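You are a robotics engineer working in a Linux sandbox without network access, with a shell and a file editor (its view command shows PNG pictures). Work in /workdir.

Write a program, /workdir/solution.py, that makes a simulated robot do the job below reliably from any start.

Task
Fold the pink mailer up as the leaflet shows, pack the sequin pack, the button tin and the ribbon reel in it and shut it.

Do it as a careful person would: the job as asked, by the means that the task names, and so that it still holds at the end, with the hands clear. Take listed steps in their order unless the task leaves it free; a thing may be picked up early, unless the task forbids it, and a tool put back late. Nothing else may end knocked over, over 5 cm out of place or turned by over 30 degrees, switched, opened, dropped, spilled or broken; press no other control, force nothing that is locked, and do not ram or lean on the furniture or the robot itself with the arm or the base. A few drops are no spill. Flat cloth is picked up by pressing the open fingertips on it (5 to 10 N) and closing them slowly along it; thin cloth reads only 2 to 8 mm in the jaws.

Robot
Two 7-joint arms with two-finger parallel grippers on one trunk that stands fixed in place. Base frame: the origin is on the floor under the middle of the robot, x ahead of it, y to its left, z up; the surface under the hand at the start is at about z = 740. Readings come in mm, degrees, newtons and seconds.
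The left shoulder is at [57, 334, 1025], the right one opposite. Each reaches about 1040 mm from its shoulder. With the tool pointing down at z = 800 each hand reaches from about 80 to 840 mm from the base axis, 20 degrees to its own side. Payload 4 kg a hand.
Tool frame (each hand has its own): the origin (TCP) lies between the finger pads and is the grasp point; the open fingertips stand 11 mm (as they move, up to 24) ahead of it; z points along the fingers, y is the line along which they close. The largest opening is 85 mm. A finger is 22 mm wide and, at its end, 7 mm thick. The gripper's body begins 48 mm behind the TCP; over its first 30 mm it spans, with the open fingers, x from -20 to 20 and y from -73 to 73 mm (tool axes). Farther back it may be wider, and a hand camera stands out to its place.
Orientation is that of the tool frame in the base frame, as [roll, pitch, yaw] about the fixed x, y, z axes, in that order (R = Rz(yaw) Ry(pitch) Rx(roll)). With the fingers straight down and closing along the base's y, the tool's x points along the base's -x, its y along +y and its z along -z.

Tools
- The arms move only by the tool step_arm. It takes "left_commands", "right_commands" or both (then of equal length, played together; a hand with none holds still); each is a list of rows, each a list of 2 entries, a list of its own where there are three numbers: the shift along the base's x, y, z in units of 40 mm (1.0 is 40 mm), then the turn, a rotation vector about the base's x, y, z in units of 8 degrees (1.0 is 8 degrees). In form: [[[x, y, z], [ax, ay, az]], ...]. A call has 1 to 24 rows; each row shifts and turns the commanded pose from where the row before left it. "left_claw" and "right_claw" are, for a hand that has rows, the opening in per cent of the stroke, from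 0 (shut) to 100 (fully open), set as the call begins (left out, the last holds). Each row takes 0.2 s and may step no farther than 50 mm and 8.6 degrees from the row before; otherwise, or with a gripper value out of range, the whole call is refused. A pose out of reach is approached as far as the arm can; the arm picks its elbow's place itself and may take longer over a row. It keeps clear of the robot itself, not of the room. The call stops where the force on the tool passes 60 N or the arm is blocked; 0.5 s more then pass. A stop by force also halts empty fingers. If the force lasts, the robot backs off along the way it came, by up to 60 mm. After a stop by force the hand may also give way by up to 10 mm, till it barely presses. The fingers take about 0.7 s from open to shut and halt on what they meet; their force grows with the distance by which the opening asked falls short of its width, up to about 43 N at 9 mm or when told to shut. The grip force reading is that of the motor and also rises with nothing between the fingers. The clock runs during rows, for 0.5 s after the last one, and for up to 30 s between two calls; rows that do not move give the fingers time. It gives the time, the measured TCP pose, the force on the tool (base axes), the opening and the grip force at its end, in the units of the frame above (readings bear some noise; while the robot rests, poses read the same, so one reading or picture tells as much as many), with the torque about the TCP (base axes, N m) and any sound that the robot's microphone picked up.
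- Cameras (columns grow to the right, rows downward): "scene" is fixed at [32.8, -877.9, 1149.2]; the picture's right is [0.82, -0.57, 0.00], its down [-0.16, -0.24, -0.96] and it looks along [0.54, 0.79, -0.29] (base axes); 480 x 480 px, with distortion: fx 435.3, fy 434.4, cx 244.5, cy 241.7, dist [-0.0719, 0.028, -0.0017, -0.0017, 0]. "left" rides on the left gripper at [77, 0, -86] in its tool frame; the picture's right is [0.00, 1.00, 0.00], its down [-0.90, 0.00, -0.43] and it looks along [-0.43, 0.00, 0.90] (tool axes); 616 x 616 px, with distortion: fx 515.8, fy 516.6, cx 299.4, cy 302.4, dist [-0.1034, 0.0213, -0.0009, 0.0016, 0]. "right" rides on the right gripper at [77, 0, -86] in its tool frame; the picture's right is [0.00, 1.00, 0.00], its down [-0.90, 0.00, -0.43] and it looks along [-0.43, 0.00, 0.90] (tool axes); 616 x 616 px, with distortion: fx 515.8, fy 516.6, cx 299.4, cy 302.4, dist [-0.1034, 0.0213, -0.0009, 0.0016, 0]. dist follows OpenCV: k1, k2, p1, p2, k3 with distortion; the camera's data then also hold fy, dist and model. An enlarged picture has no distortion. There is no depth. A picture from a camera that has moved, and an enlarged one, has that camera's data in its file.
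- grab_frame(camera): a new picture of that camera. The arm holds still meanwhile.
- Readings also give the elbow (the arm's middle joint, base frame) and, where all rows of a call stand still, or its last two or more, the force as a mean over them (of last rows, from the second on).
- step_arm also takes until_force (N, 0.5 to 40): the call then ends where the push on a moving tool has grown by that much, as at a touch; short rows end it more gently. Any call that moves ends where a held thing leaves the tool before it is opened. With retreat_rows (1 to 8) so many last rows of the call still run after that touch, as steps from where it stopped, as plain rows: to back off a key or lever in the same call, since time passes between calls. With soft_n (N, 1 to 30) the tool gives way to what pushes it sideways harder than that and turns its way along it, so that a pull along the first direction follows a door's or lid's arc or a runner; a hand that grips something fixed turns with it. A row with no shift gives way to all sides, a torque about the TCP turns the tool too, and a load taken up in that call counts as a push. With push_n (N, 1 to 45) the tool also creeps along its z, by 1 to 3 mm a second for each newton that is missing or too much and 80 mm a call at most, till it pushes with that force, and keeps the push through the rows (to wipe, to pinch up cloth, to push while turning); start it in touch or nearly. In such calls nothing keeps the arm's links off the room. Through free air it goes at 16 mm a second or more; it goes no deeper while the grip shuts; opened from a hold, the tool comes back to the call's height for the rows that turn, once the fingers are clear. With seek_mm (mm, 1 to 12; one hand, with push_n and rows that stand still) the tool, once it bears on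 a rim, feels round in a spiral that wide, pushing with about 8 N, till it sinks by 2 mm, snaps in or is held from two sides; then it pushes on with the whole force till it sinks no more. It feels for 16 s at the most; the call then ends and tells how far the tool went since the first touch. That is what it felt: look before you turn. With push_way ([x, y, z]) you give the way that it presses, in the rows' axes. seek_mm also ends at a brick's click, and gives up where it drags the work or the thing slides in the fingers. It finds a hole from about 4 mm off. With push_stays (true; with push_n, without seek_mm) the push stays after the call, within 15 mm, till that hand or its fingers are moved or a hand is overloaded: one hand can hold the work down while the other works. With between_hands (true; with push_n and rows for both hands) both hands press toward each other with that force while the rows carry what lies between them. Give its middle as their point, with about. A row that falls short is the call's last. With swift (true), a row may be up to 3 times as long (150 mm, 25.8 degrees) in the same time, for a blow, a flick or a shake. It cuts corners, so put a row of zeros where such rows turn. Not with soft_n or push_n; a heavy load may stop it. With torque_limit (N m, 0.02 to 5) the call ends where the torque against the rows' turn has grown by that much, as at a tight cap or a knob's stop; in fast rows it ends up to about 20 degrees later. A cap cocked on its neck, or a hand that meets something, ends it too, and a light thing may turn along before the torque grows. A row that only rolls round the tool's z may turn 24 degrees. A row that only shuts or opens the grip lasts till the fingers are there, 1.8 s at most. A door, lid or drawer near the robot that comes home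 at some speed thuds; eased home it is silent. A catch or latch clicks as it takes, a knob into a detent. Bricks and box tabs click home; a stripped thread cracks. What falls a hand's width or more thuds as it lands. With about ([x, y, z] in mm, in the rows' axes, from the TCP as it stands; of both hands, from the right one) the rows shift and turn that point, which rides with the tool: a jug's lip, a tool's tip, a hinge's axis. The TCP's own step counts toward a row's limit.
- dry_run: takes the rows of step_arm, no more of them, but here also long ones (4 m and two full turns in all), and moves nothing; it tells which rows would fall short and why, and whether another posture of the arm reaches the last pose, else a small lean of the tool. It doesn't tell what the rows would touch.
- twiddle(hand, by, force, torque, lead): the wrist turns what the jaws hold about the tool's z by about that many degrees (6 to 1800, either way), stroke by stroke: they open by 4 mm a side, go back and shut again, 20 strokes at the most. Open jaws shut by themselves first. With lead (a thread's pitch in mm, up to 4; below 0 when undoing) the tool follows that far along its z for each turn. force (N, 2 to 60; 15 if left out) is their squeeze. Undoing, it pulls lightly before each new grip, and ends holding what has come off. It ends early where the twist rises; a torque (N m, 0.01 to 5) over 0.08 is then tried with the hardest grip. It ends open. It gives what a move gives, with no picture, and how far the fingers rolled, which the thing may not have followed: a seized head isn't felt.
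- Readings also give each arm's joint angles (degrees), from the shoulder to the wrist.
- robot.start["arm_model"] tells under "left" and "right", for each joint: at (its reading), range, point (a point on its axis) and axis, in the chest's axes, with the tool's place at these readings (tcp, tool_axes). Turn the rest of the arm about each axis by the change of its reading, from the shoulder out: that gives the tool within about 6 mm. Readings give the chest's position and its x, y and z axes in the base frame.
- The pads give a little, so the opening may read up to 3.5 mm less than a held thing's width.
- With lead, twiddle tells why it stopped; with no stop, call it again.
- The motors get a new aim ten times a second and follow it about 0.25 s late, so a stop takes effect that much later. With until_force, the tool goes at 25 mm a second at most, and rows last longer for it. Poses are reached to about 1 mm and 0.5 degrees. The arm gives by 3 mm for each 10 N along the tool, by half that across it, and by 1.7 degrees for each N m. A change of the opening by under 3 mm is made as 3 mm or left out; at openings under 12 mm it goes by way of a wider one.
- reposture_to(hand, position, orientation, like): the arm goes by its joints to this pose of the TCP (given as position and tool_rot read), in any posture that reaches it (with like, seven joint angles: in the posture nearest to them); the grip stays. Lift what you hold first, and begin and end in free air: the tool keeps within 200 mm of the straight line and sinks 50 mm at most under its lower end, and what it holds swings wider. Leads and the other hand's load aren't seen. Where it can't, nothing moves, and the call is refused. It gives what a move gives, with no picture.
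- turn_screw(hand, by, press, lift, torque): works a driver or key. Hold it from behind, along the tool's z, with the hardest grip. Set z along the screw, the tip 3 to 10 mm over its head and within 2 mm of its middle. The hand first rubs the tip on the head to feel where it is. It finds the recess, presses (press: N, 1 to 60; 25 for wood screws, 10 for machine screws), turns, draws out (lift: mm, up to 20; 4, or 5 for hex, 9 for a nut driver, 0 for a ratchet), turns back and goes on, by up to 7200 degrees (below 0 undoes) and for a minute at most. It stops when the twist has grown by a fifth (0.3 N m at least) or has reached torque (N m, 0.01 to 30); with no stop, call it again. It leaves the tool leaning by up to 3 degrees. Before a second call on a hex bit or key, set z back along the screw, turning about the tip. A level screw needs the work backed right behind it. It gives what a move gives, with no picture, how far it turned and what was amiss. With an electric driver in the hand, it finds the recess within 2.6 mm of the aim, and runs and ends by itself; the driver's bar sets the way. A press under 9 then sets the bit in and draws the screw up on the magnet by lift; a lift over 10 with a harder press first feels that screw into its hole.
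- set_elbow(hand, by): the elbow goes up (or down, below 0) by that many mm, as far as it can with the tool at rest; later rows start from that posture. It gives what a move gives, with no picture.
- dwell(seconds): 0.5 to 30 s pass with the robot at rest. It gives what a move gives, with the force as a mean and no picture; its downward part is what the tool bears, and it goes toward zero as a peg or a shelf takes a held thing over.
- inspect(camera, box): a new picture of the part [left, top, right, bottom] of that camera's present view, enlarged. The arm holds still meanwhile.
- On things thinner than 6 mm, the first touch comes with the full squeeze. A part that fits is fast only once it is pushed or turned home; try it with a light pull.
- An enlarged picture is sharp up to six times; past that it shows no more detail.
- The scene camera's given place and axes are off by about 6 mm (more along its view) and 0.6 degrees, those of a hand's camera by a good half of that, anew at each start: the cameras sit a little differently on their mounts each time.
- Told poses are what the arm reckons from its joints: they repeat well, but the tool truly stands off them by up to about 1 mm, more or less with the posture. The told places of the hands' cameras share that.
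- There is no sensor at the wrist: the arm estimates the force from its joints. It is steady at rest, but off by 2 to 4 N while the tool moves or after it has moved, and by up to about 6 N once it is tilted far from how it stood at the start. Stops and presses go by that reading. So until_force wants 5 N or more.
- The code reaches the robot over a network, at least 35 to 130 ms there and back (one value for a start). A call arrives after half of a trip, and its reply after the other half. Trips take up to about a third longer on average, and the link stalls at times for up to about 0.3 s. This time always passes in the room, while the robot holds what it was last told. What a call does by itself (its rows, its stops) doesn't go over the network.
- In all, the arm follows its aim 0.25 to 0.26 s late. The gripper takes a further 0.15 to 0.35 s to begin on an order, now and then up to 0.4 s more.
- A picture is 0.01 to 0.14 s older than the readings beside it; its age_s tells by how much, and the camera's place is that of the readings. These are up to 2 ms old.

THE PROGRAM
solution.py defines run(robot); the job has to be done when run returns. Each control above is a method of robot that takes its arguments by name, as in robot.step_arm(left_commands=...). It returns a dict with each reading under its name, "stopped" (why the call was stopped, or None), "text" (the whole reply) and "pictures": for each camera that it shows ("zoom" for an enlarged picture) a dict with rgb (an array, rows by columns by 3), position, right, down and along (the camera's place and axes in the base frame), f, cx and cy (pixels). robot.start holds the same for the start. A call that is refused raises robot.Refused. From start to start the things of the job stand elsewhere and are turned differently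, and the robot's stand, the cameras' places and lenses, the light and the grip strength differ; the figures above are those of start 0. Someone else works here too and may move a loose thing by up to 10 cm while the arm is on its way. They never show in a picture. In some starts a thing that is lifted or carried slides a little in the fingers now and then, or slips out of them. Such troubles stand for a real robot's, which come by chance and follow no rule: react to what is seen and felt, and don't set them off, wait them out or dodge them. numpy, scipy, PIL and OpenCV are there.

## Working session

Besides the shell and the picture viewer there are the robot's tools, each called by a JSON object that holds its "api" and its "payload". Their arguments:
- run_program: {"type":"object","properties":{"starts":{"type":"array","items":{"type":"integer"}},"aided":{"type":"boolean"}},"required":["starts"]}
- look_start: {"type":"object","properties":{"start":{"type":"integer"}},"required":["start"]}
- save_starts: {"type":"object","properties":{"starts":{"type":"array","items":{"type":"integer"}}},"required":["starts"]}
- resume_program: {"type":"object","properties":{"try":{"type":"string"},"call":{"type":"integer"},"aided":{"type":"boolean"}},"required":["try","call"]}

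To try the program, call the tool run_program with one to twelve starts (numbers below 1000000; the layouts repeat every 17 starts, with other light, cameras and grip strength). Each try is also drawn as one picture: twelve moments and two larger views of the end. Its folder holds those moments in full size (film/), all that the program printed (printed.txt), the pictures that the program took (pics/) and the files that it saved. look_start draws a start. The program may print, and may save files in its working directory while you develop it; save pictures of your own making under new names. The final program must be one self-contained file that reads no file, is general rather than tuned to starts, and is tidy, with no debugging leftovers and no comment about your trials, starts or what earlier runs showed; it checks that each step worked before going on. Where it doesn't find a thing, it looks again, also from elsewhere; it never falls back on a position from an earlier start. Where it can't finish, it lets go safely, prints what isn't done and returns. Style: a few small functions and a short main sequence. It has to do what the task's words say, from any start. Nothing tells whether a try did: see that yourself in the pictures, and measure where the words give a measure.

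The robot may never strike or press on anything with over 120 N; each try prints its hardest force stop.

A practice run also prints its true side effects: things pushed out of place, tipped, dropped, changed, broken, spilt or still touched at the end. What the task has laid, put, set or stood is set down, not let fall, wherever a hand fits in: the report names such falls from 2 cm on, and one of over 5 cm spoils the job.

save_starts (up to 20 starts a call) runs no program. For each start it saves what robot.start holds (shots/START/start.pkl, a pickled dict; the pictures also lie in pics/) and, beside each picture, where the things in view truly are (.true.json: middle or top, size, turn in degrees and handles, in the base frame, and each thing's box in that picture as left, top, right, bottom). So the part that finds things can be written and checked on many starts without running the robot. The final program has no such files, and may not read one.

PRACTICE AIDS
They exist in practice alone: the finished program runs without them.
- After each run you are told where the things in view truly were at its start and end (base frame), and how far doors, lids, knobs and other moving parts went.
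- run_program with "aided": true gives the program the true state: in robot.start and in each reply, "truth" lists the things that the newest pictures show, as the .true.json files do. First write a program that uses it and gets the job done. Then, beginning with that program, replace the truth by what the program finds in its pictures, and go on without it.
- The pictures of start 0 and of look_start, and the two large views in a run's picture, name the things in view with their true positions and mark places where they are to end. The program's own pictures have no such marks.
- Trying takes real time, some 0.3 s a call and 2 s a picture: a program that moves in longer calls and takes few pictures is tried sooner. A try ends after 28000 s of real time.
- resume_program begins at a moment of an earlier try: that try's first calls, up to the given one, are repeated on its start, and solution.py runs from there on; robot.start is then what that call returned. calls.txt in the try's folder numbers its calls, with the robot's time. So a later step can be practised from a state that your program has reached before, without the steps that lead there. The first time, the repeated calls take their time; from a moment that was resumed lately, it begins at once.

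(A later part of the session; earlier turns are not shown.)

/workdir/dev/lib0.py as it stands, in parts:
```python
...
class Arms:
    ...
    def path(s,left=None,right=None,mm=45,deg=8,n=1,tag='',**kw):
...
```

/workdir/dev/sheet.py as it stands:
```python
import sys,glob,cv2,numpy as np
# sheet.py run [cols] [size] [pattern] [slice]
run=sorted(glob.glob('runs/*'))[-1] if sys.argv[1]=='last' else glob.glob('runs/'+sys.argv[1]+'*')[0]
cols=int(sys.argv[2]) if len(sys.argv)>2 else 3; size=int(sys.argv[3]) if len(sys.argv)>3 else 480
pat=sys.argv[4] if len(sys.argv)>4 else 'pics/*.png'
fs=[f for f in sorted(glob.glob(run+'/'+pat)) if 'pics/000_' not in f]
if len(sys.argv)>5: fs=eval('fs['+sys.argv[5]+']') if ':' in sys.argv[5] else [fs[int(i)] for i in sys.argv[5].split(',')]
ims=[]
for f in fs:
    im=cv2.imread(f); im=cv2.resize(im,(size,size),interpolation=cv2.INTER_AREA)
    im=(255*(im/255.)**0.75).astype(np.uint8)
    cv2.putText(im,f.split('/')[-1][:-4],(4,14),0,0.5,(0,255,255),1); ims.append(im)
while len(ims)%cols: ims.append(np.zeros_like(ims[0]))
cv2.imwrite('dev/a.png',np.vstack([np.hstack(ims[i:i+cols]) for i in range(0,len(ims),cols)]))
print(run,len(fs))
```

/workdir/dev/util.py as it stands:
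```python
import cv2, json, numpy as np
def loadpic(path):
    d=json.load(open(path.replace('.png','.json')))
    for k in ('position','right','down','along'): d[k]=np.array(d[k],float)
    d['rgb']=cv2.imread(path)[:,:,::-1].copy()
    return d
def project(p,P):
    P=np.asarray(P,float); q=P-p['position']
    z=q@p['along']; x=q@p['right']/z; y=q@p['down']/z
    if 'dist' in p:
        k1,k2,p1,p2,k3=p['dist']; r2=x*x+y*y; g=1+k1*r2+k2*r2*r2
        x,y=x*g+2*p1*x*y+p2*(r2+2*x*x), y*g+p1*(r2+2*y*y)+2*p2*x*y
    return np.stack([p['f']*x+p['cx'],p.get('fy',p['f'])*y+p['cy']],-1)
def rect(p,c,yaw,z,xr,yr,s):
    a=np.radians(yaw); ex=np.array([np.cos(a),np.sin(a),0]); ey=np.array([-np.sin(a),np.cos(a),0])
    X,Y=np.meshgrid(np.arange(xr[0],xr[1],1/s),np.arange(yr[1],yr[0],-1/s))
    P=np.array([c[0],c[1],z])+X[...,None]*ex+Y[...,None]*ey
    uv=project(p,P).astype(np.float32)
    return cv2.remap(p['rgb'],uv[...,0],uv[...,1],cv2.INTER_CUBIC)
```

```bash
cd /workdir && diff dev/lib0.py runs/010_start15/solution.py; cat runs/011_start15/log.txt | tail -40; diff dev/lib0.py runs/011_start15/solution.py; python3 dev/sheet.py 002 3 560 'pics/*zoom.png' 0:6
```

```text
78a79,125
> np.set_printoptions(suppress=True)
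> def run(robot):
>     A=Arms(robot); A.frame(); log(A.o)
>     show=A.show; quiet=lambda tag='': None
>     ang=lambda: A.fresh['pink mailer front wall']['now']
>     RL=tool([0.45,-0.2,-1],[0,-1,0]); RR=tool([-0.0,0,-1],[0,-1,0])
>     X=25
>     A.show=quiet
>     A.go(left=([10,20,60],RL),right=([X,-135,60],RR),left_claw=0,right_claw=0)
>     A.go(left=([10,20,10],RL),right=([X,-138,6],RR))
>     A.go(left=([10,20,-16],RL),right=([X,-136,-0.5],RR),mm=5)
>     A.show=show
>     A.go(right=([X,-119,-0.5],RR),mm=5)
>     y=A.tip('right')[1]+11+62
>     for a in (6,10,13,16,19,22,25,28,32,36,40,45,50):
>         s,c=sc(a); L=62-(y+119-11-62+0)*-1
>         pre=-119-(y-73)
>         A.go(right=([X,y-(62-pre)*c-11,-0.5+62*s],RR),tag=f'a{a}'); log('     slip',round(A.tip('right')[2]-62*sc(ang())[0],2),ang())
>         if ang()<3: break
>     A.go(right=([X,-150,A.tip('right')[2]],RR),tag='off')
>     if ang()>3: A.zoom(); return
>     A.frame()
>     # hand-over between open fingers: pivot = inner tip edge of the finger at -X
>     def pose(p,yaw,roll,tilt):
>         R=Rz(yaw)@Rx(tilt)@Ry(roll)@RR
>         side=-np.sign((R[:,1])[0])
>         off=-11*R[:,0]+side*(42.5+1.6)*R[:,1]+11*R[:,2]
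>         return (np.array(p)-off+24.2*R[:,2],R)
>     X=-20
>     A.go(right=pose([X,-135,30],-4,0,0),right_claw=100)
>     A.go(right=pose([X,-125,-0.5],-4,-1,0),mm=10)
>     A.go(right=pose([X,-111,-0.5],-4,-1,0),mm=5)
>     A.go(right=pose([X,-110,11],-4,-1,0),mm=8,tag='lift')
>     A.go(right=pose([X,-110,11],-4,6,0),tag='roll')
>     A.zoom()
>     A.go(right=pose([X,-116,11],4,6,0),tag='yaw',n=2)
>     A.go(right=pose([X,-116,18],4,6,30),tag='tilt')
>     A.zoom()
>     A.go(right=pose([X,-106,24],4,6,30),tag='in',mm=5)
>     A.go(right=pose([X,-96,32],0,0,30),tag='in',mm=5)
>     if ang()<3: return
>     def at(a,L=44):
>         s,c=sc(a); return pose([X,-57-L*c-1.5*s,1.5+L*s-1.5*c],0,0,30)
>     for a in (40,60,90,120):
>         A.path(right=[at(b) for b in np.arange(40,a+1,10)],mm=10,tag=f'a{a}')
>         A.path(right=[at(b) for b in np.arange(a,19,-10)],mm=10,tag='   back')
>     A.zoom()
/workdir/runs/011_start15 True ['stopped', 'text', 'time', 'left_position', 'left_tool_rot', 'left_force', 'left_moment', 'left_gripper_width', 'left_grasp_force', 'left_joint angles', 'left_elbow', 'right_position', 'right_tool_rot', 'right_force', 'right_moment', 'right_gripper_width', 'right_grasp_force', 'right_joint angles', 'right_elbow', "right joints allow a turn about the tool's z of", 'chest position', 'chest axes', 'truth', 'pictures', 'arm_model'] dict_keys([])
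[541.  -6. 740.]
 t40.5  |l -9.0,35.1,14.9 F -0,-0,-1 |r 40.1,-139.3,30.4 F 0,1,-0 M[0 0 2] -93/0 F=55
 t41.6  |l -9.1,35.7,4.7 F -4,-6,22 |r 39.9,-124.7,25.1 F -0,-0,-0 M[0 0 1] -93/0 F=55
a140 t44.0  |l -9.0,35.9,4.7 F -4,-5,22 |r 40.3,-37.1,33.6 F 1,-5,4 M[0 1 1] -93/0 F=136 Lfe=-2 Rfe=-2
   back t45.7  |l -9.0,36.0,4.7 F -4,-5,22 |r 40.2,-96.8,38.6 F 1,1,0 M[0 1 1] -93/0 F=68 Lfe=-1 Rfe=-1
a140 t47.7  |l -8.9,36.0,4.7 F -4,-5,22 |r 40.4,-37.1,33.7 F -0,-4,4 M[0 1 1] -93/0 F=136 Lfe=-2 Rfe=-2
  hold t58.2  |l -8.8,36.9,4.6 F -3,-4,22 |r 40.5,-36.5,33.7 F -0,-3,4 M[0 1 1] -93/0 F=136 Lfe=-3 Rfe=-3
   back t60.0  |l -8.8,36.9,4.6 F -3,-4,22 |r 40.0,-96.7,38.6 F -1,-1,1 M[0 1 1] -93/0 F=81 Lfe=-1 Rfe=-1
a160 t62.1  |l -8.8,37.0,4.6 F -3,-4,21 |r 40.0,-31.7,28.2 F 4,-12,18 M[0 1 1] -93/0 F=145 Lfe=-20 Rfe=-20
   back t64.1  |l -8.8,37.1,4.6 F -3,-4,21 |r 40.3,-93.7,40.5 F -0,-1,-0 M[0 1 1] -93/0 F=83 Lfe=-9 Rfe=-9
a170 t66.4  |l -8.7,37.1,4.6 F -3,-3,21 |r 40.3,-29.2,23.8 F 8,-13,26 M[0 2 1] -93/0 F=151 Lfe=-38 Rfe=-38
   back t68.5  |l -8.8,37.2,4.6 F -3,-4,21 |r 40.4,-96.9,38.0 F -1,1,0 M[0 2 1] -93/0 F=85 Lfe=-25 Rfe=-25
a178 t70.9  |l -9.6,37.5,4.7 F -3,-3,21 |r 39.1,-20.1,16.9 F 5,-12,24 M[1 5 1] -93/0 Lo=1 Ro=1 F=162 Lfe=-78 Rfe=-78 Rbe=1
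   back t73.0  |l -9.5,37.6,4.7 F -3,-3,22 |r 40.5,-91.4,42.2 F -0,-0,-1 M[1 5 1] -93/0 Lo=1 Ro=1 F=88 Lfe=-37 Rfe=-37 Rbe=1
a178 t75.7 stopped in row 9 (left hand): the force on the tool passed its limit a |l -9.6,38.9,5.9 F 1,1,3 |r 39.0,-20.0,19.1 F 1,1,6 M[-1 11  1] -92/0 Lo=1 Ro=1 F=156 Lfe=-66 Rfe=-66 Lbe=1 Rbe=1 stops so far: 1, the hardest at 60 N
  hold t86.2  |l -9.6,39.0,5.7 F 0,0,3 |r 39.0,-20.1,19.1 F 0,1,6 M[-1 11  1] -92/0 Lo=1 Ro=1 F=156 Lfe=-66 Rfe=-66 Lbe=1 Rbe=1 stops so far: 1, the hardest at 60 N
   back t88.3  |l -9.6,39.0,5.7 F 0,0,3 |r 40.8,-94.1,38.1 F -1,1,-0 M[-1 11  1] -92/0 Lo=1 Ro=1 F=92 Lfe=-37 Rfe=-37 Lbe=1 Rbe=1 stops so far: 1, the hardest at 60 N
  dwell t108.9  |l -9.5,39.1,5.7 F 0,1,3 |r 40.7,-93.8,38.0 F -2,1,-0 M[-1 11  1] -92/0 Lo=1 Ro=1 F=92 Lfe=-37 Rfe=-37 Lbe=1 Rbe=1 stops so far: 1, the hardest at 60 N
  dwell t129.4  |l -9.5,39.2,5.7 F 0,1,3 |r 40.7,-93.8,38.0 F -2,1,-0 M[-1 11  1] -92/0 Lo=1 Ro=1 F=92 Lfe=-37 Rfe=-37 Lbe=1 Rbe=1 stops so far: 1, the hardest at 60 N
78a79,97
> np.set_printoptions(suppress=True)
> import os
> SCENE=None
> def run(robot):
>     log(os.getcwd(), os.path.exists('/workdir/dev/lib0.py'), list(robot.start.keys()), robot.start.get('pictures',{}).keys())
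>     A=Arms(robot); A.frame(); log(A.o)
>     A.take(robot.step_arm(left_commands=[[[0,0,0.5],[0,0,0]]]*2)); A.cmd['left']=A.pose('left'); A.frame()
>     RL=tool([0.45,-0.2,-1],[0,-1,0]); RR=tool([-0.2,0,-1],[0,-1,0])
>     A.go(left=([-10,35,15],RL),right=([40,-140,30],RR),right_claw=0)
>     A.go(left=([-10,35,-10],RL),right=([40,-125,25],RR),mm=10)
>     def at(a,L=45):
>         s,c=sc(a); n=np.array([0,-s,-c]); p=np.array([40,-59-L*c,1.5+L*s])+1.5*n
>         return (p+[0,-11*np.clip((180-a)/10,0,1),0],RR)
>     for a,hold in ((140,0),(140,10),(160,0),(170,0),(178,0),(178,10)):
>         A.path(right=[at(b) for b in list(np.arange(60,a,15))+[a]],mm=15,tag=f'a{a}')
>         if hold: A.take(robot.dwell(seconds=hold)); A.show('  hold')
>         A.path(right=[at(b) for b in np.arange(a-10,49,-15)],mm=15,tag='   back')
>     for k in range(2):
>         A.take(robot.dwell(seconds=20)); A.show('  dwell')
runs/002_start0 6
```

View /workdir/dev/a.png

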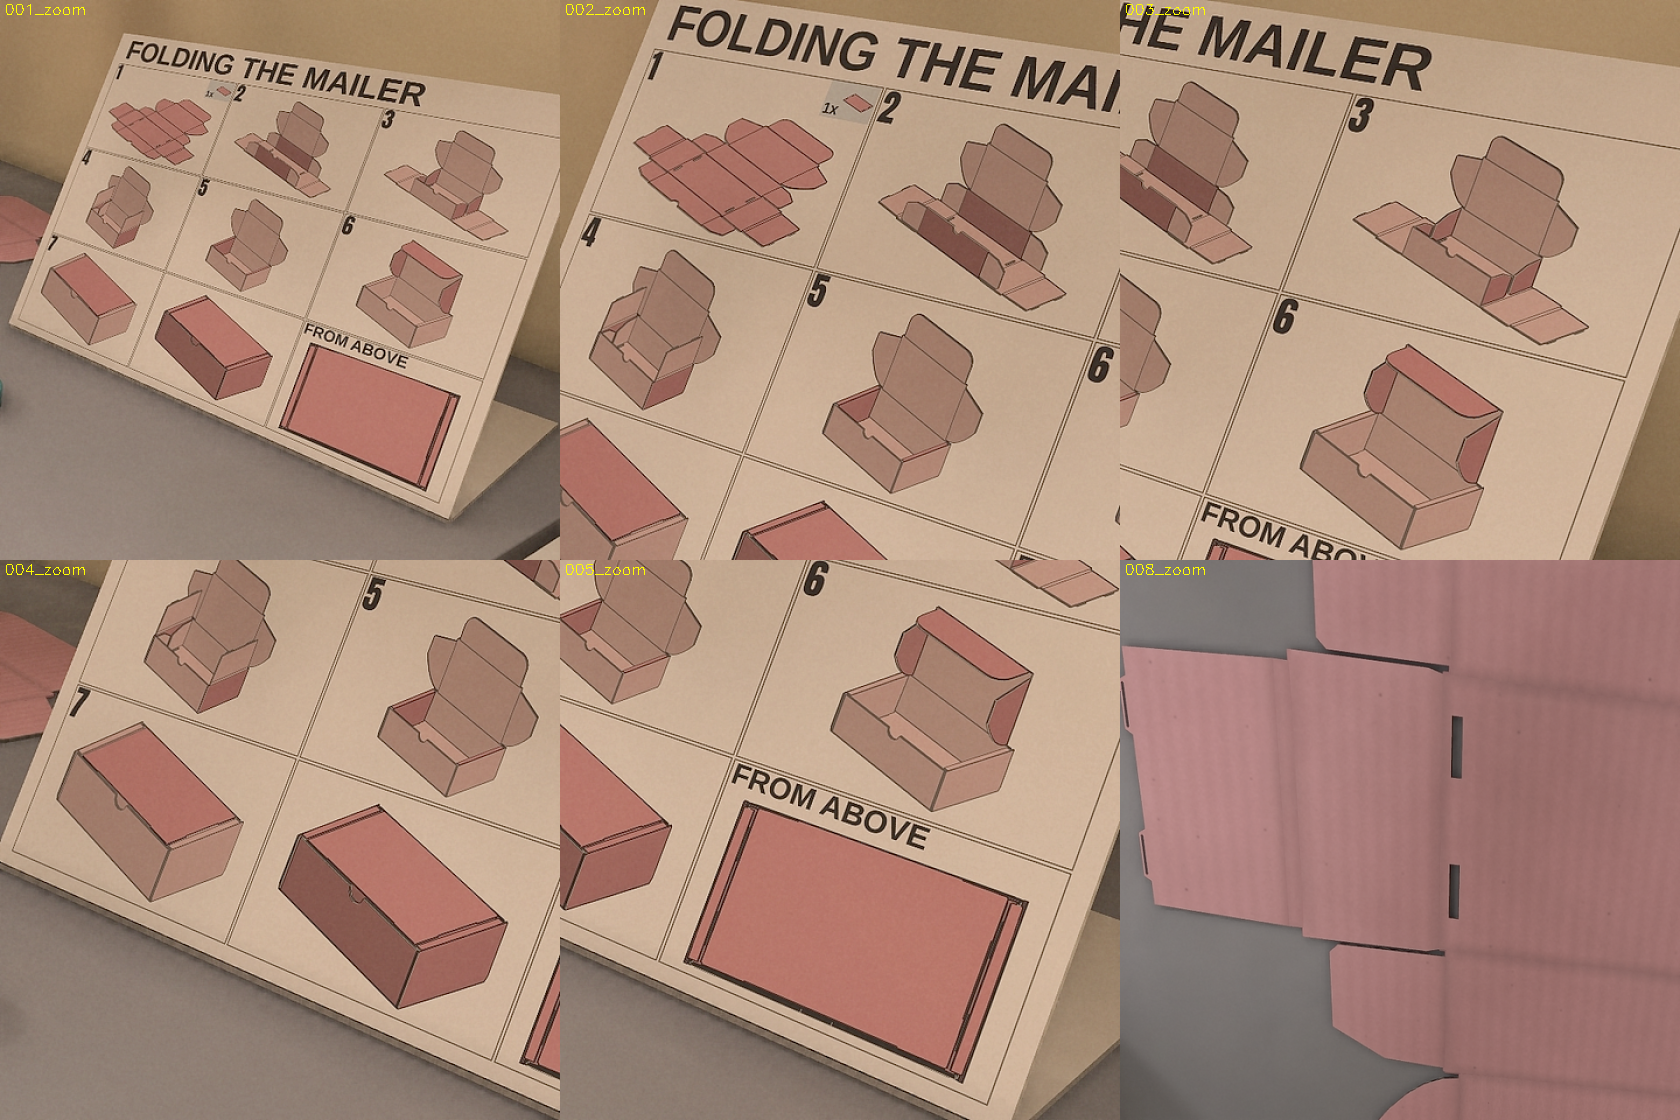

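```bash
cd /workdir
python3 - <<'E'
import json,glob,numpy as np
names=set()
for s in range(17):
    T={}
    for f in glob.glob(f'shots/{s}/pics/*.true.json'):
        d=json.load(open(f)); 
        for t in (d if isinstance(d,list) else d['things']): T[t['name']]=t
    names|=set(T)
    g=lambda n:(np.array(T[n]['centre'][:2]).astype(int).tolist(),T[n].get('yaw')) if n in T else None
    print(s,g('pink mailer'),g('sequin pack'),g('button tin'),g('ribbon reel'))
print([n for n in names if 'mailer' not in n])
E
```

```text
0 ([502, 138], -97.0) ([353, 312], 96.0) ([445, -260], -128.0) ([389, -141], -46.0)
1 ([551, 77], 165.0) ([450, 492], -110.0) ([433, -359], -130.0) ([392, -248], 143.0)
2 ([493, 138], -61.0) ([626, 483], -155.0) ([616, -294], 105.0) ([567, -201], 65.0)
3 ([386, 39], -50.0) ([411, 376], -15.0) ([488, -383], -92.0) ([326, -193], 113.0)
4 ([565, -21], -78.0) ([630, 325], 54.0) ([616, -397], -35.0) ([716, -214], 41.0)
5 ([478, -63], -44.0) ([541, 281], -155.0) ([423, -355], -60.0) ([384, -262], 114.0)
6 ([458, 122], -114.0) ([465, 469], 137.0) ([476, -306], -144.0) ([294, -208], 9.0)
7 ([597, 58], 128.0) ([522, 323], 134.0) ([483, -467], 8.0) ([429, -342], 82.0)
8 ([564, 41], 11.0) ([321, 197], 119.0) ([415, -100], -74.0) ([446, -438], -155.0)
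9 ([518, 134], -113.0) ([586, 413], 8.0) ([462, -208], -126.0) ([567, -233], 110.0)
10 ([447, -32], -57.0) ([580, 270], 122.0) ([343, -387], -178.0) ([325, -310], 119.0)
11 ([435, 40], -103.0) ([408, 338], 160.0) ([372, -260], -61.0) ([478, -236], 131.0)
12 ([489, 87], 165.0) ([324, 274], 64.0) ([273, -185], 52.0) ([433, -253], -156.0)
13 ([450, -106], -99.0) ([648, 205], -165.0) ([464, -458], -153.0) ([568, -389], 111.0)
14 ([470, 36], -60.0) ([475, 312], 57.0) ([443, -291], 111.0) ([395, -147], -130.0)
15 ([530, -3], -94.0) ([460, 423], 19.0) ([371, -319], 6.0) ([487, -328], 5.0)
16 ([511, 93], -108.0) ([467, 370], 110.0) ([361, -182], -154.0) ([467, -316], -16.0)
['leaflet', 'ribbon reel', 'sequin pack', 'button tin']
```

View /workdir/dev/b.png

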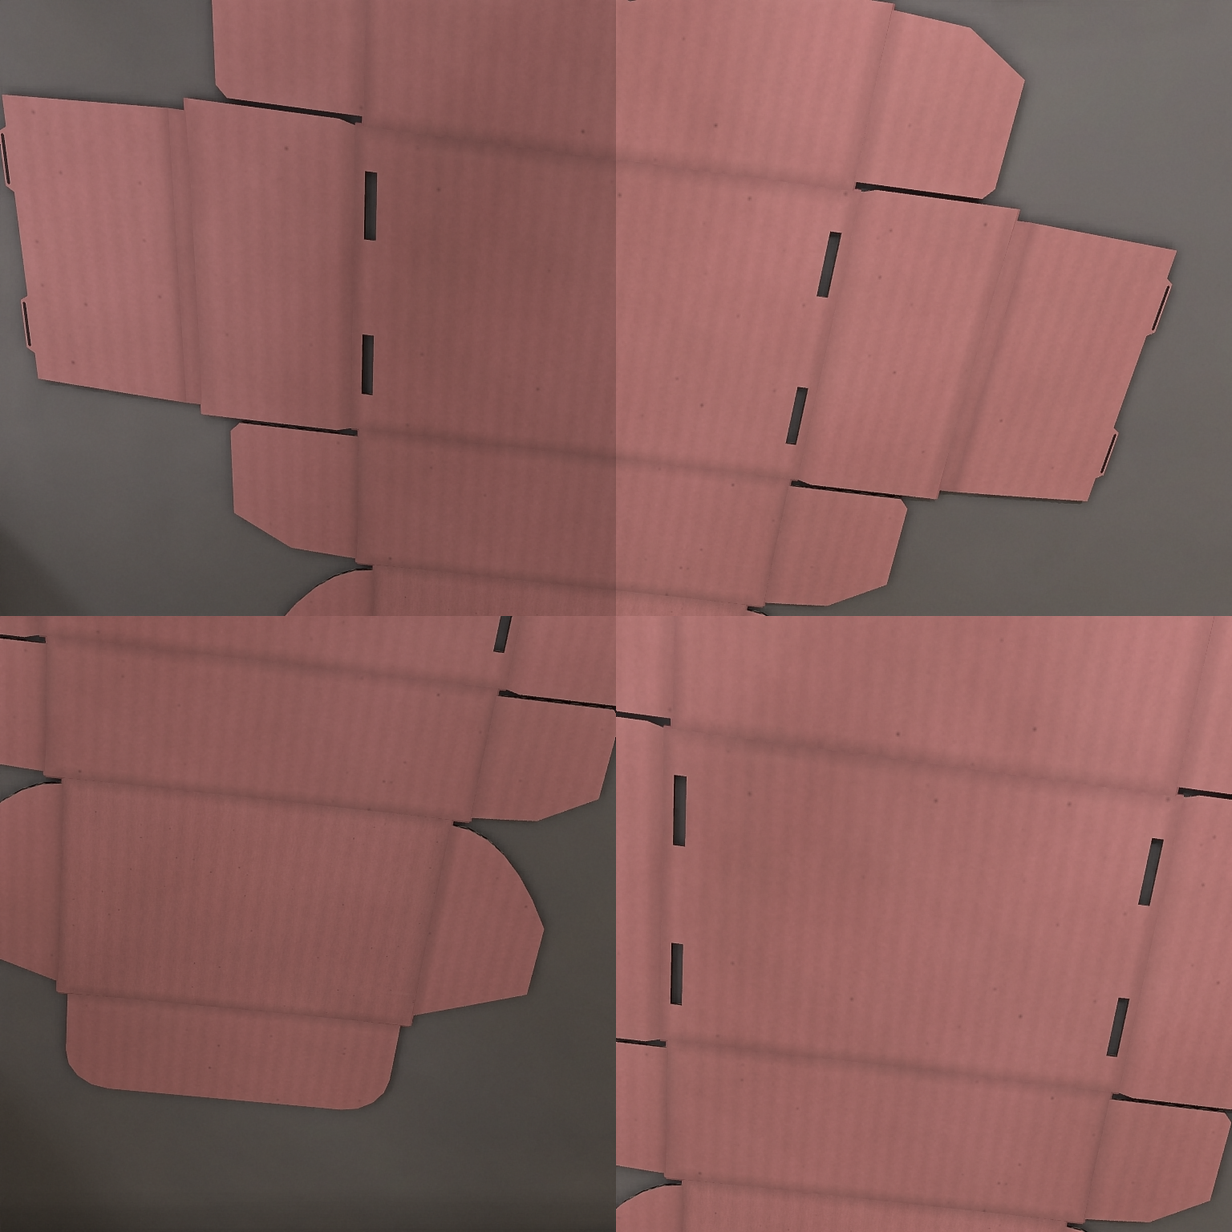

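```bash
cd /workdir && cat > dev/layouts.py <<'E'
import json,glob,numpy as np,cv2,sys
sys.path.insert(0,'/workdir/dev')
from util import *; import geo
def truth(s):
    T={}
    for f in glob.glob(f'/workdir/shots/{s}/pics/*.true.json'):
        d=json.load(open(f))
        for t in (d if isinstance(d,list) else d['things']): T[t['name']]=t
    return T
if __name__=='__main__':
  ims=[]
  for s in range(17):
    T=truth(s); sc=0.27
    X,Y=np.meshgrid(np.arange(760,-760,-1/sc),np.arange(1050,150,-1/sc))
    P=np.stack([Y,X,np.full_like(X,740)],-1); im=np.zeros(P.shape,np.uint8)
    for c in ('scene','left','right'):
        p=loadpic(f'shots/{s}/pics/000_{c}.png'); uv=project(p,P).astype(np.float32)
        q=P-p['position']; ok=(q@p['along']>0.72*np.linalg.norm(q,axis=-1))&(uv.min(-1)>0)&(uv.max(-1)<len(p['rgb']))
        if c!='scene': ok&=uv[...,1]<480
        im[ok]=cv2.remap(p['rgb'],uv[...,0],uv[...,1],1)[ok]
    im=np.ascontiguousarray((255*(im[:,:,::-1]/255.)**0.7).astype(np.uint8))
    pr=lambda p:np.c_[(760-np.atleast_2d(p)[:,1])*sc,(1050-np.atleast_2d(p)[:,0])*sc].astype(np.int32)
    m=T['pink mailer']; R=geo.rod(np.array([0,0,1.]),np.radians(m['yaw']))[:2,:2]
    for n,v in geo.PAN.items(): cv2.polylines(im,[pr(np.array(v[3])@R.T+m['centre'][:2])],True,(255,0,255),1)
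    for n in ('sequin pack','button tin','ribbon reel'): cv2.circle(im,tuple(map(int,pr(T[n]['centre'])[0])),8,(0,255,255),1)
    if 'leaflet' in T:
        l=T['leaflet']; print(s,l['centre'],l['size'],l['yaw']); R=geo.rod(np.array([0,0,1.]),np.radians(l['yaw']))[:2,:2]
        cv2.polylines(im,[pr((np.array([(-1,-1),(1,-1),(1,1),(-1,1)])*l['size'][:2]/2)@R.T+l['centre'][:2])],True,(0,255,0),1)
    for x in (300,500,700): cv2.line(im,(0,int((1050-x)*sc)),(12,int((1050-x)*sc)),(255,255,255),1)
    cv2.line(im,(int(760*sc),230),(int(760*sc),243),(255,255,255),1)
    cv2.putText(im,str(s),(4,16),0,0.6,(255,255,255),2); ims.append(im)
  while len(ims)%4: ims.append(0*ims[0])
  cv2.imwrite('dev/a.png',np.vstack([np.hstack(ims[i:i+4]) for i in range(0,len(ims),4)]))
E
python3 dev/layouts.py
```

```text
1 [770.0, -274.0, 873.0] [420.0, 193.0, 265.0] -93.0
3 [715.0, -311.0, 873.0] [420.0, 193.0, 265.0] -92.0
5 [817.0, -388.0, 873.0] [420.0, 193.0, 265.0] -90.0
7 [750.0, -406.0, 873.0] [420.0, 193.0, 265.0] -98.0
8 [725.0, -396.0, 873.0] [420.0, 193.0, 265.0] -92.0
10 [704.0, -387.0, 873.0] [420.0, 193.0, 265.0] -97.0
11 [726.0, -382.0, 873.0] [420.0, 193.0, 265.0] -89.0
14 [787.0, -248.0, 873.0] [420.0, 193.0, 265.0] -98.0
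16 [747.0, -305.0, 873.0] [420.0, 193.0, 265.0] -100.0
```

View /workdir/dev/a.png

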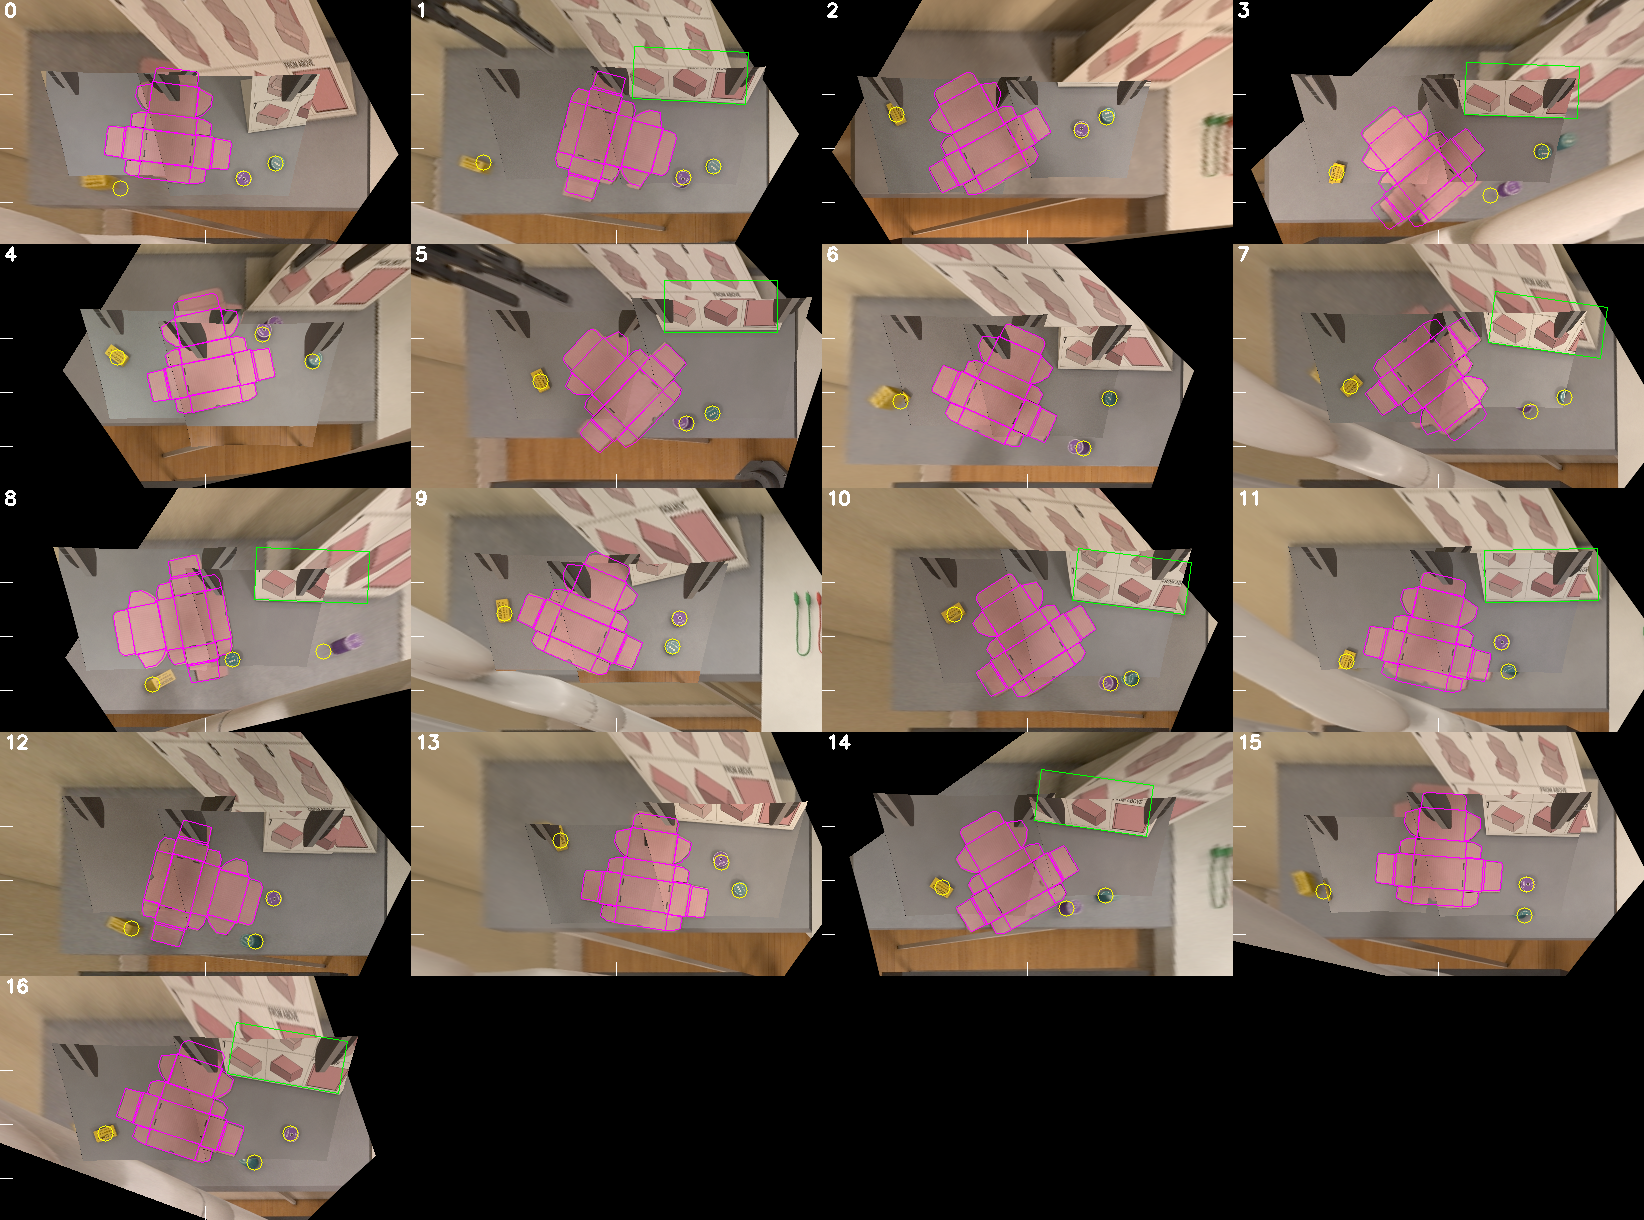

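View /workdir/dev/all_scene.png

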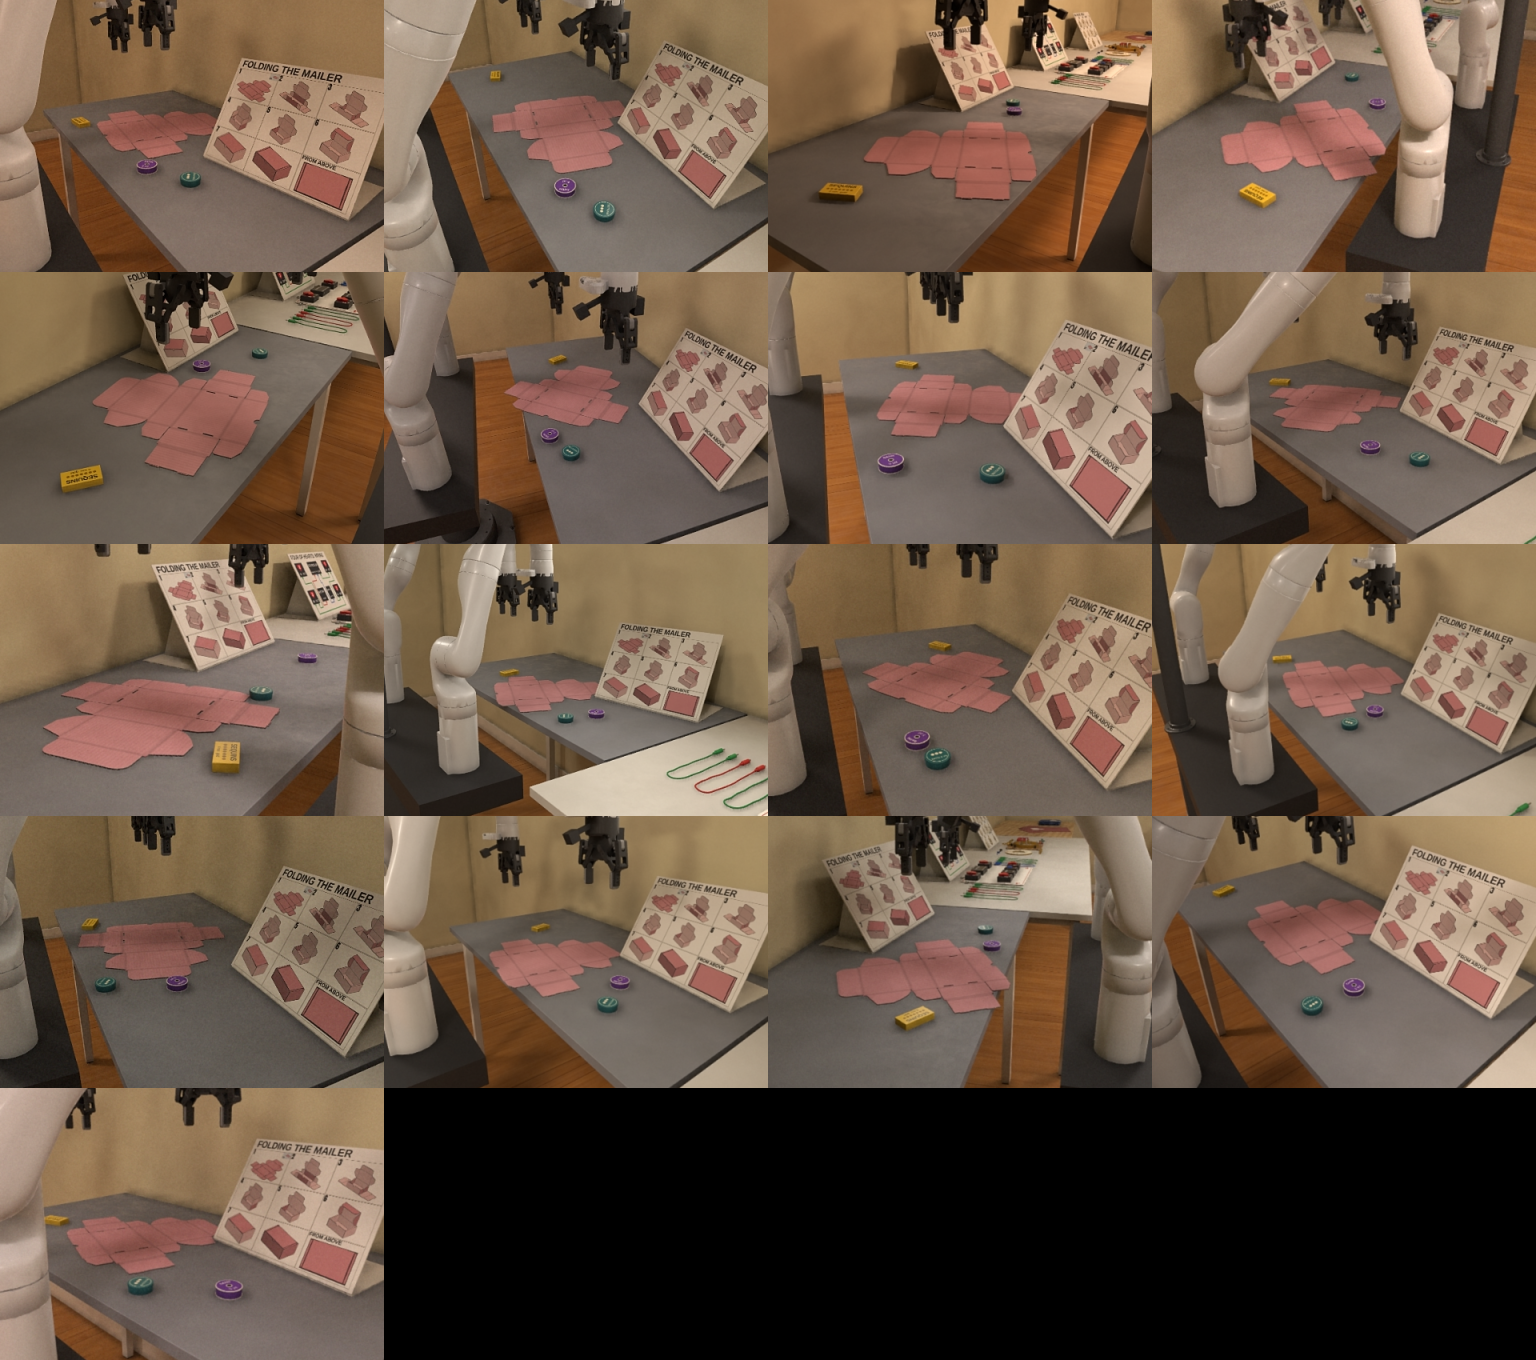

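```bash
cd /workdir && python3 - <<'E'
import pickle,numpy as np
for s in range(17):
    d=pickle.load(open(f'shots/{s}/start.pkl','rb'))
    print(s,np.round(d['pictures']['scene']['position']),np.round(d['left_position']),np.round(d['right_position']),np.round(d['left_joint angles']).astype(int),np.round(d['right_joint angles']).astype(int),d['chest position'])
print(d['arm_model']['left']['range'])
E
```

```text
0 [  33. -878. 1149.] [ 516.  313. 1000.] [ 450.  -95. 1056.] [-36  38 -67  86  35  80 147] [ 15  22 -24  79   9  80 141] [-0.1, 0.1, 1024.9]
1 [ 121. -767. 1303.] [ 504.  203. 1022.] [ 489. -238. 1041.] [-16  31 -52  82  24  79 143] [-24  28 -56  84  23  81 147] [-0.1, 0.0, 1024.8]
2 [  78.  895. 1120.] [ 455.  297. 1040.] [ 507. -195.  975.] [-42  27 -71  91  26  80 149] [-14  34 -50  87  27  72 140] [-0.1, -0.0, 1024.9]
3 [-104. 1106. 1367.] [ 489.  237. 1016.] [ 493. -228.  996.] [ -9  22 -30  88  11  73 157] [-23  32 -59  88  28  75 141] [-0.0, -0.2, 1024.8]
4 [ 133.  670. 1261.] [ 522.  151. 1017.] [ 424. -178. 1065.] [  2  31 -33  76  16  78 146] [-12  17 -47  89  12  80 145] [0.1, 0.0, 1024.7]
5 [ 256. -981. 1309.] [ 518.  163. 1016.] [ 524. -398. 1052.] [ -4  32 -41  77  21  79 143] [  27   29   59   79  -25   85 -149] [-0.1, -0.1, 1024.9]
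6 [ 202. -909. 1161.] [ 494.  226. 1021.] [ 453.  -81. 1025.] [ -8  23 -32  86  12  75 155] [ 14  25 -28  82  12  76 137] [-0.1, 0.0, 1024.8]
7 [ -222. -1120.  1244.] [ 506.  198. 1018.] [ 558. -287.  973.] [ -7  27 -37  82  16  76 149] [-28  43 -63  80  38  80 145] [-0.1, 0.0, 1024.8]
8 [ -19.  772. 1079.] [ 499.  215. 1060.] [ 504. -202.  977.] [-15  27 -48  78  20  84 148] [-15  33 -50  87  26  72 141] [-0.1, 0.2, 1024.8]
9 [ -335. -1388.  1264.] [ 493.  229. 1041.] [ 451.  -91. 1054.] [-12  24 -38  83  15  78 154] [ 18  22 -20  79   7  80 142] [0.0, 0.1, 1024.6]
10 [ 158. -950. 1170.] [ 454.   78. 1070.] [ 476. -263. 1076.] [ 21  23 -18  75   7  84 142] [-35  31 -74  82  30  89 142] [0.0, 0.1, 1024.7]
11 [ -159. -1154.  1352.] [ 502.  209. 1059.] [ 487. -242. 1055.] [ -3  23 -28  78  11  82 155] [-28  31 -66  82  28  85 143] [0.1, -0.1, 1024.8]
12 [  120. -1013.  1198.] [ 505.  202. 1038.] [ 424. -178. 1068.] [ -9  27 -40  80  17  80 149] [-18  20 -56  88  16  81 141] [0.1, -0.0, 1025.0]
13 [  29. -952. 1132.] [456.  56. 984.] [ 484. -398. 1035.] [ 20  28 -22  83  11  71 136] [  29   23   56   89  -20   78 -151] [0.1, -0.1, 1024.9]
14 [ 160. 1145. 1246.] [ 494.  225. 1057.] [ 559. -285.  980.] [-15  25 -45  80  18  82 151] [-27  43 -62  79  37  80 146] [-0.1, -0.1, 1024.7]
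15 [  55. -850. 1311.] [496. 220. 974.] [ 491. -234. 1062.] [-15  29 -44  90  21  69 147] [-27  32 -68  80  29  87 141] [-0.0, 0.0, 1024.9]
16 [ -82. -748. 1089.] [ 489.  238. 1041.] [ 492. -230. 1063.] [ -3  20 -22  85   8  77 161] [-26  32 -68  80  30  87 140] [0.1, -0.0, 1024.6]
[[-175.0, 175.0], [-126.0, 126.0], [-175.0, 175.0], [2.0, 145.0], [-175.0, 175.0], [-117.0, 117.0], [-175.0, 175.0]]
```

```bash
cd /workdir && python3 -c "
import pickle
for f in ('r1','r2'):
    r=pickle.load(open('runs/012_start15/%s.pkl'%f,'rb')); print(r['right_gripper_width'],r['right_grasp_force']); 
print(r['text'])
"; head -30 runs/010_start15/calls.txt | cut -c1-150; cat runs/010_start15/printed.txt | head
```

```text
0.0 17.2
42.8 0.0
time: 4.5
left_position: [496.4, 220.3, 974.5]
left_tool_rot: [-179.9, 0.0, -179.9]
left_force: [0.6, -0.6, -0.1]
left_moment: [0.09, 0.11, 0.01]
left_gripper_width: 85.1
left_grasp_force: 0.0
left_joint angles: [-14.6, 29.3, -43.9, 90.2, 21.3, 69.1, 146.6]
left_elbow: [253.8, 388.2, 1394.0]
right_position: [450.3, -150.4, 884.3]
right_tool_rot: [180.0, -0.1, 60.6]
right_force: [1.4, 2.0, 0.0]
right_moment: [-0.22, 0.09, -0.04]
right_gripper_width: 42.8
right_grasp_force: 0.0
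right_joint angles: [6.7, 29.8, -25.7, 103.1, 16.1, 50.7, 20.9]
right_elbow: [265.9, -312.1, 1391.0]
right joints allow a turn about the tool's z of: [270.0, -200.0]
chest position: [-0.0, 0.0, 1024.9]
chest axes: [[1.0, 0.0, 0.0], [0.0, 1.0, 0.0], [0.0, 0.0, 1.0]]
1 2.9 s step_arm
2 3.9 s step_arm
3 5.6 s step_arm
4 6.9 s step_arm
5 7.7 s step_arm
6 8.4 s step_arm
7 9.2 s step_arm
8 9.9 s step_arm
9 10.7 s step_arm
10 12.2 s step_arm
11 13.4 s step_arm
12 14.7 s step_arm
13 15.9 s step_arm
14 16.8 s step_arm
15 17.8 s step_arm
16 17.8 s inspect
17 19.0 s step_arm
18 21.1 s step_arm
19 21.1 s inspect
20 22.2 s step_arm
21 23.4 s step_arm
22 24.4 s step_arm
23 25.5 s step_arm
24 26.8 s step_arm
25 28.4 s step_arm
26 30.3 s step_arm
27 32.5 s step_arm
28 35.0 s step_arm
29 37.9 s step_arm
30 38.0 s inspect
```

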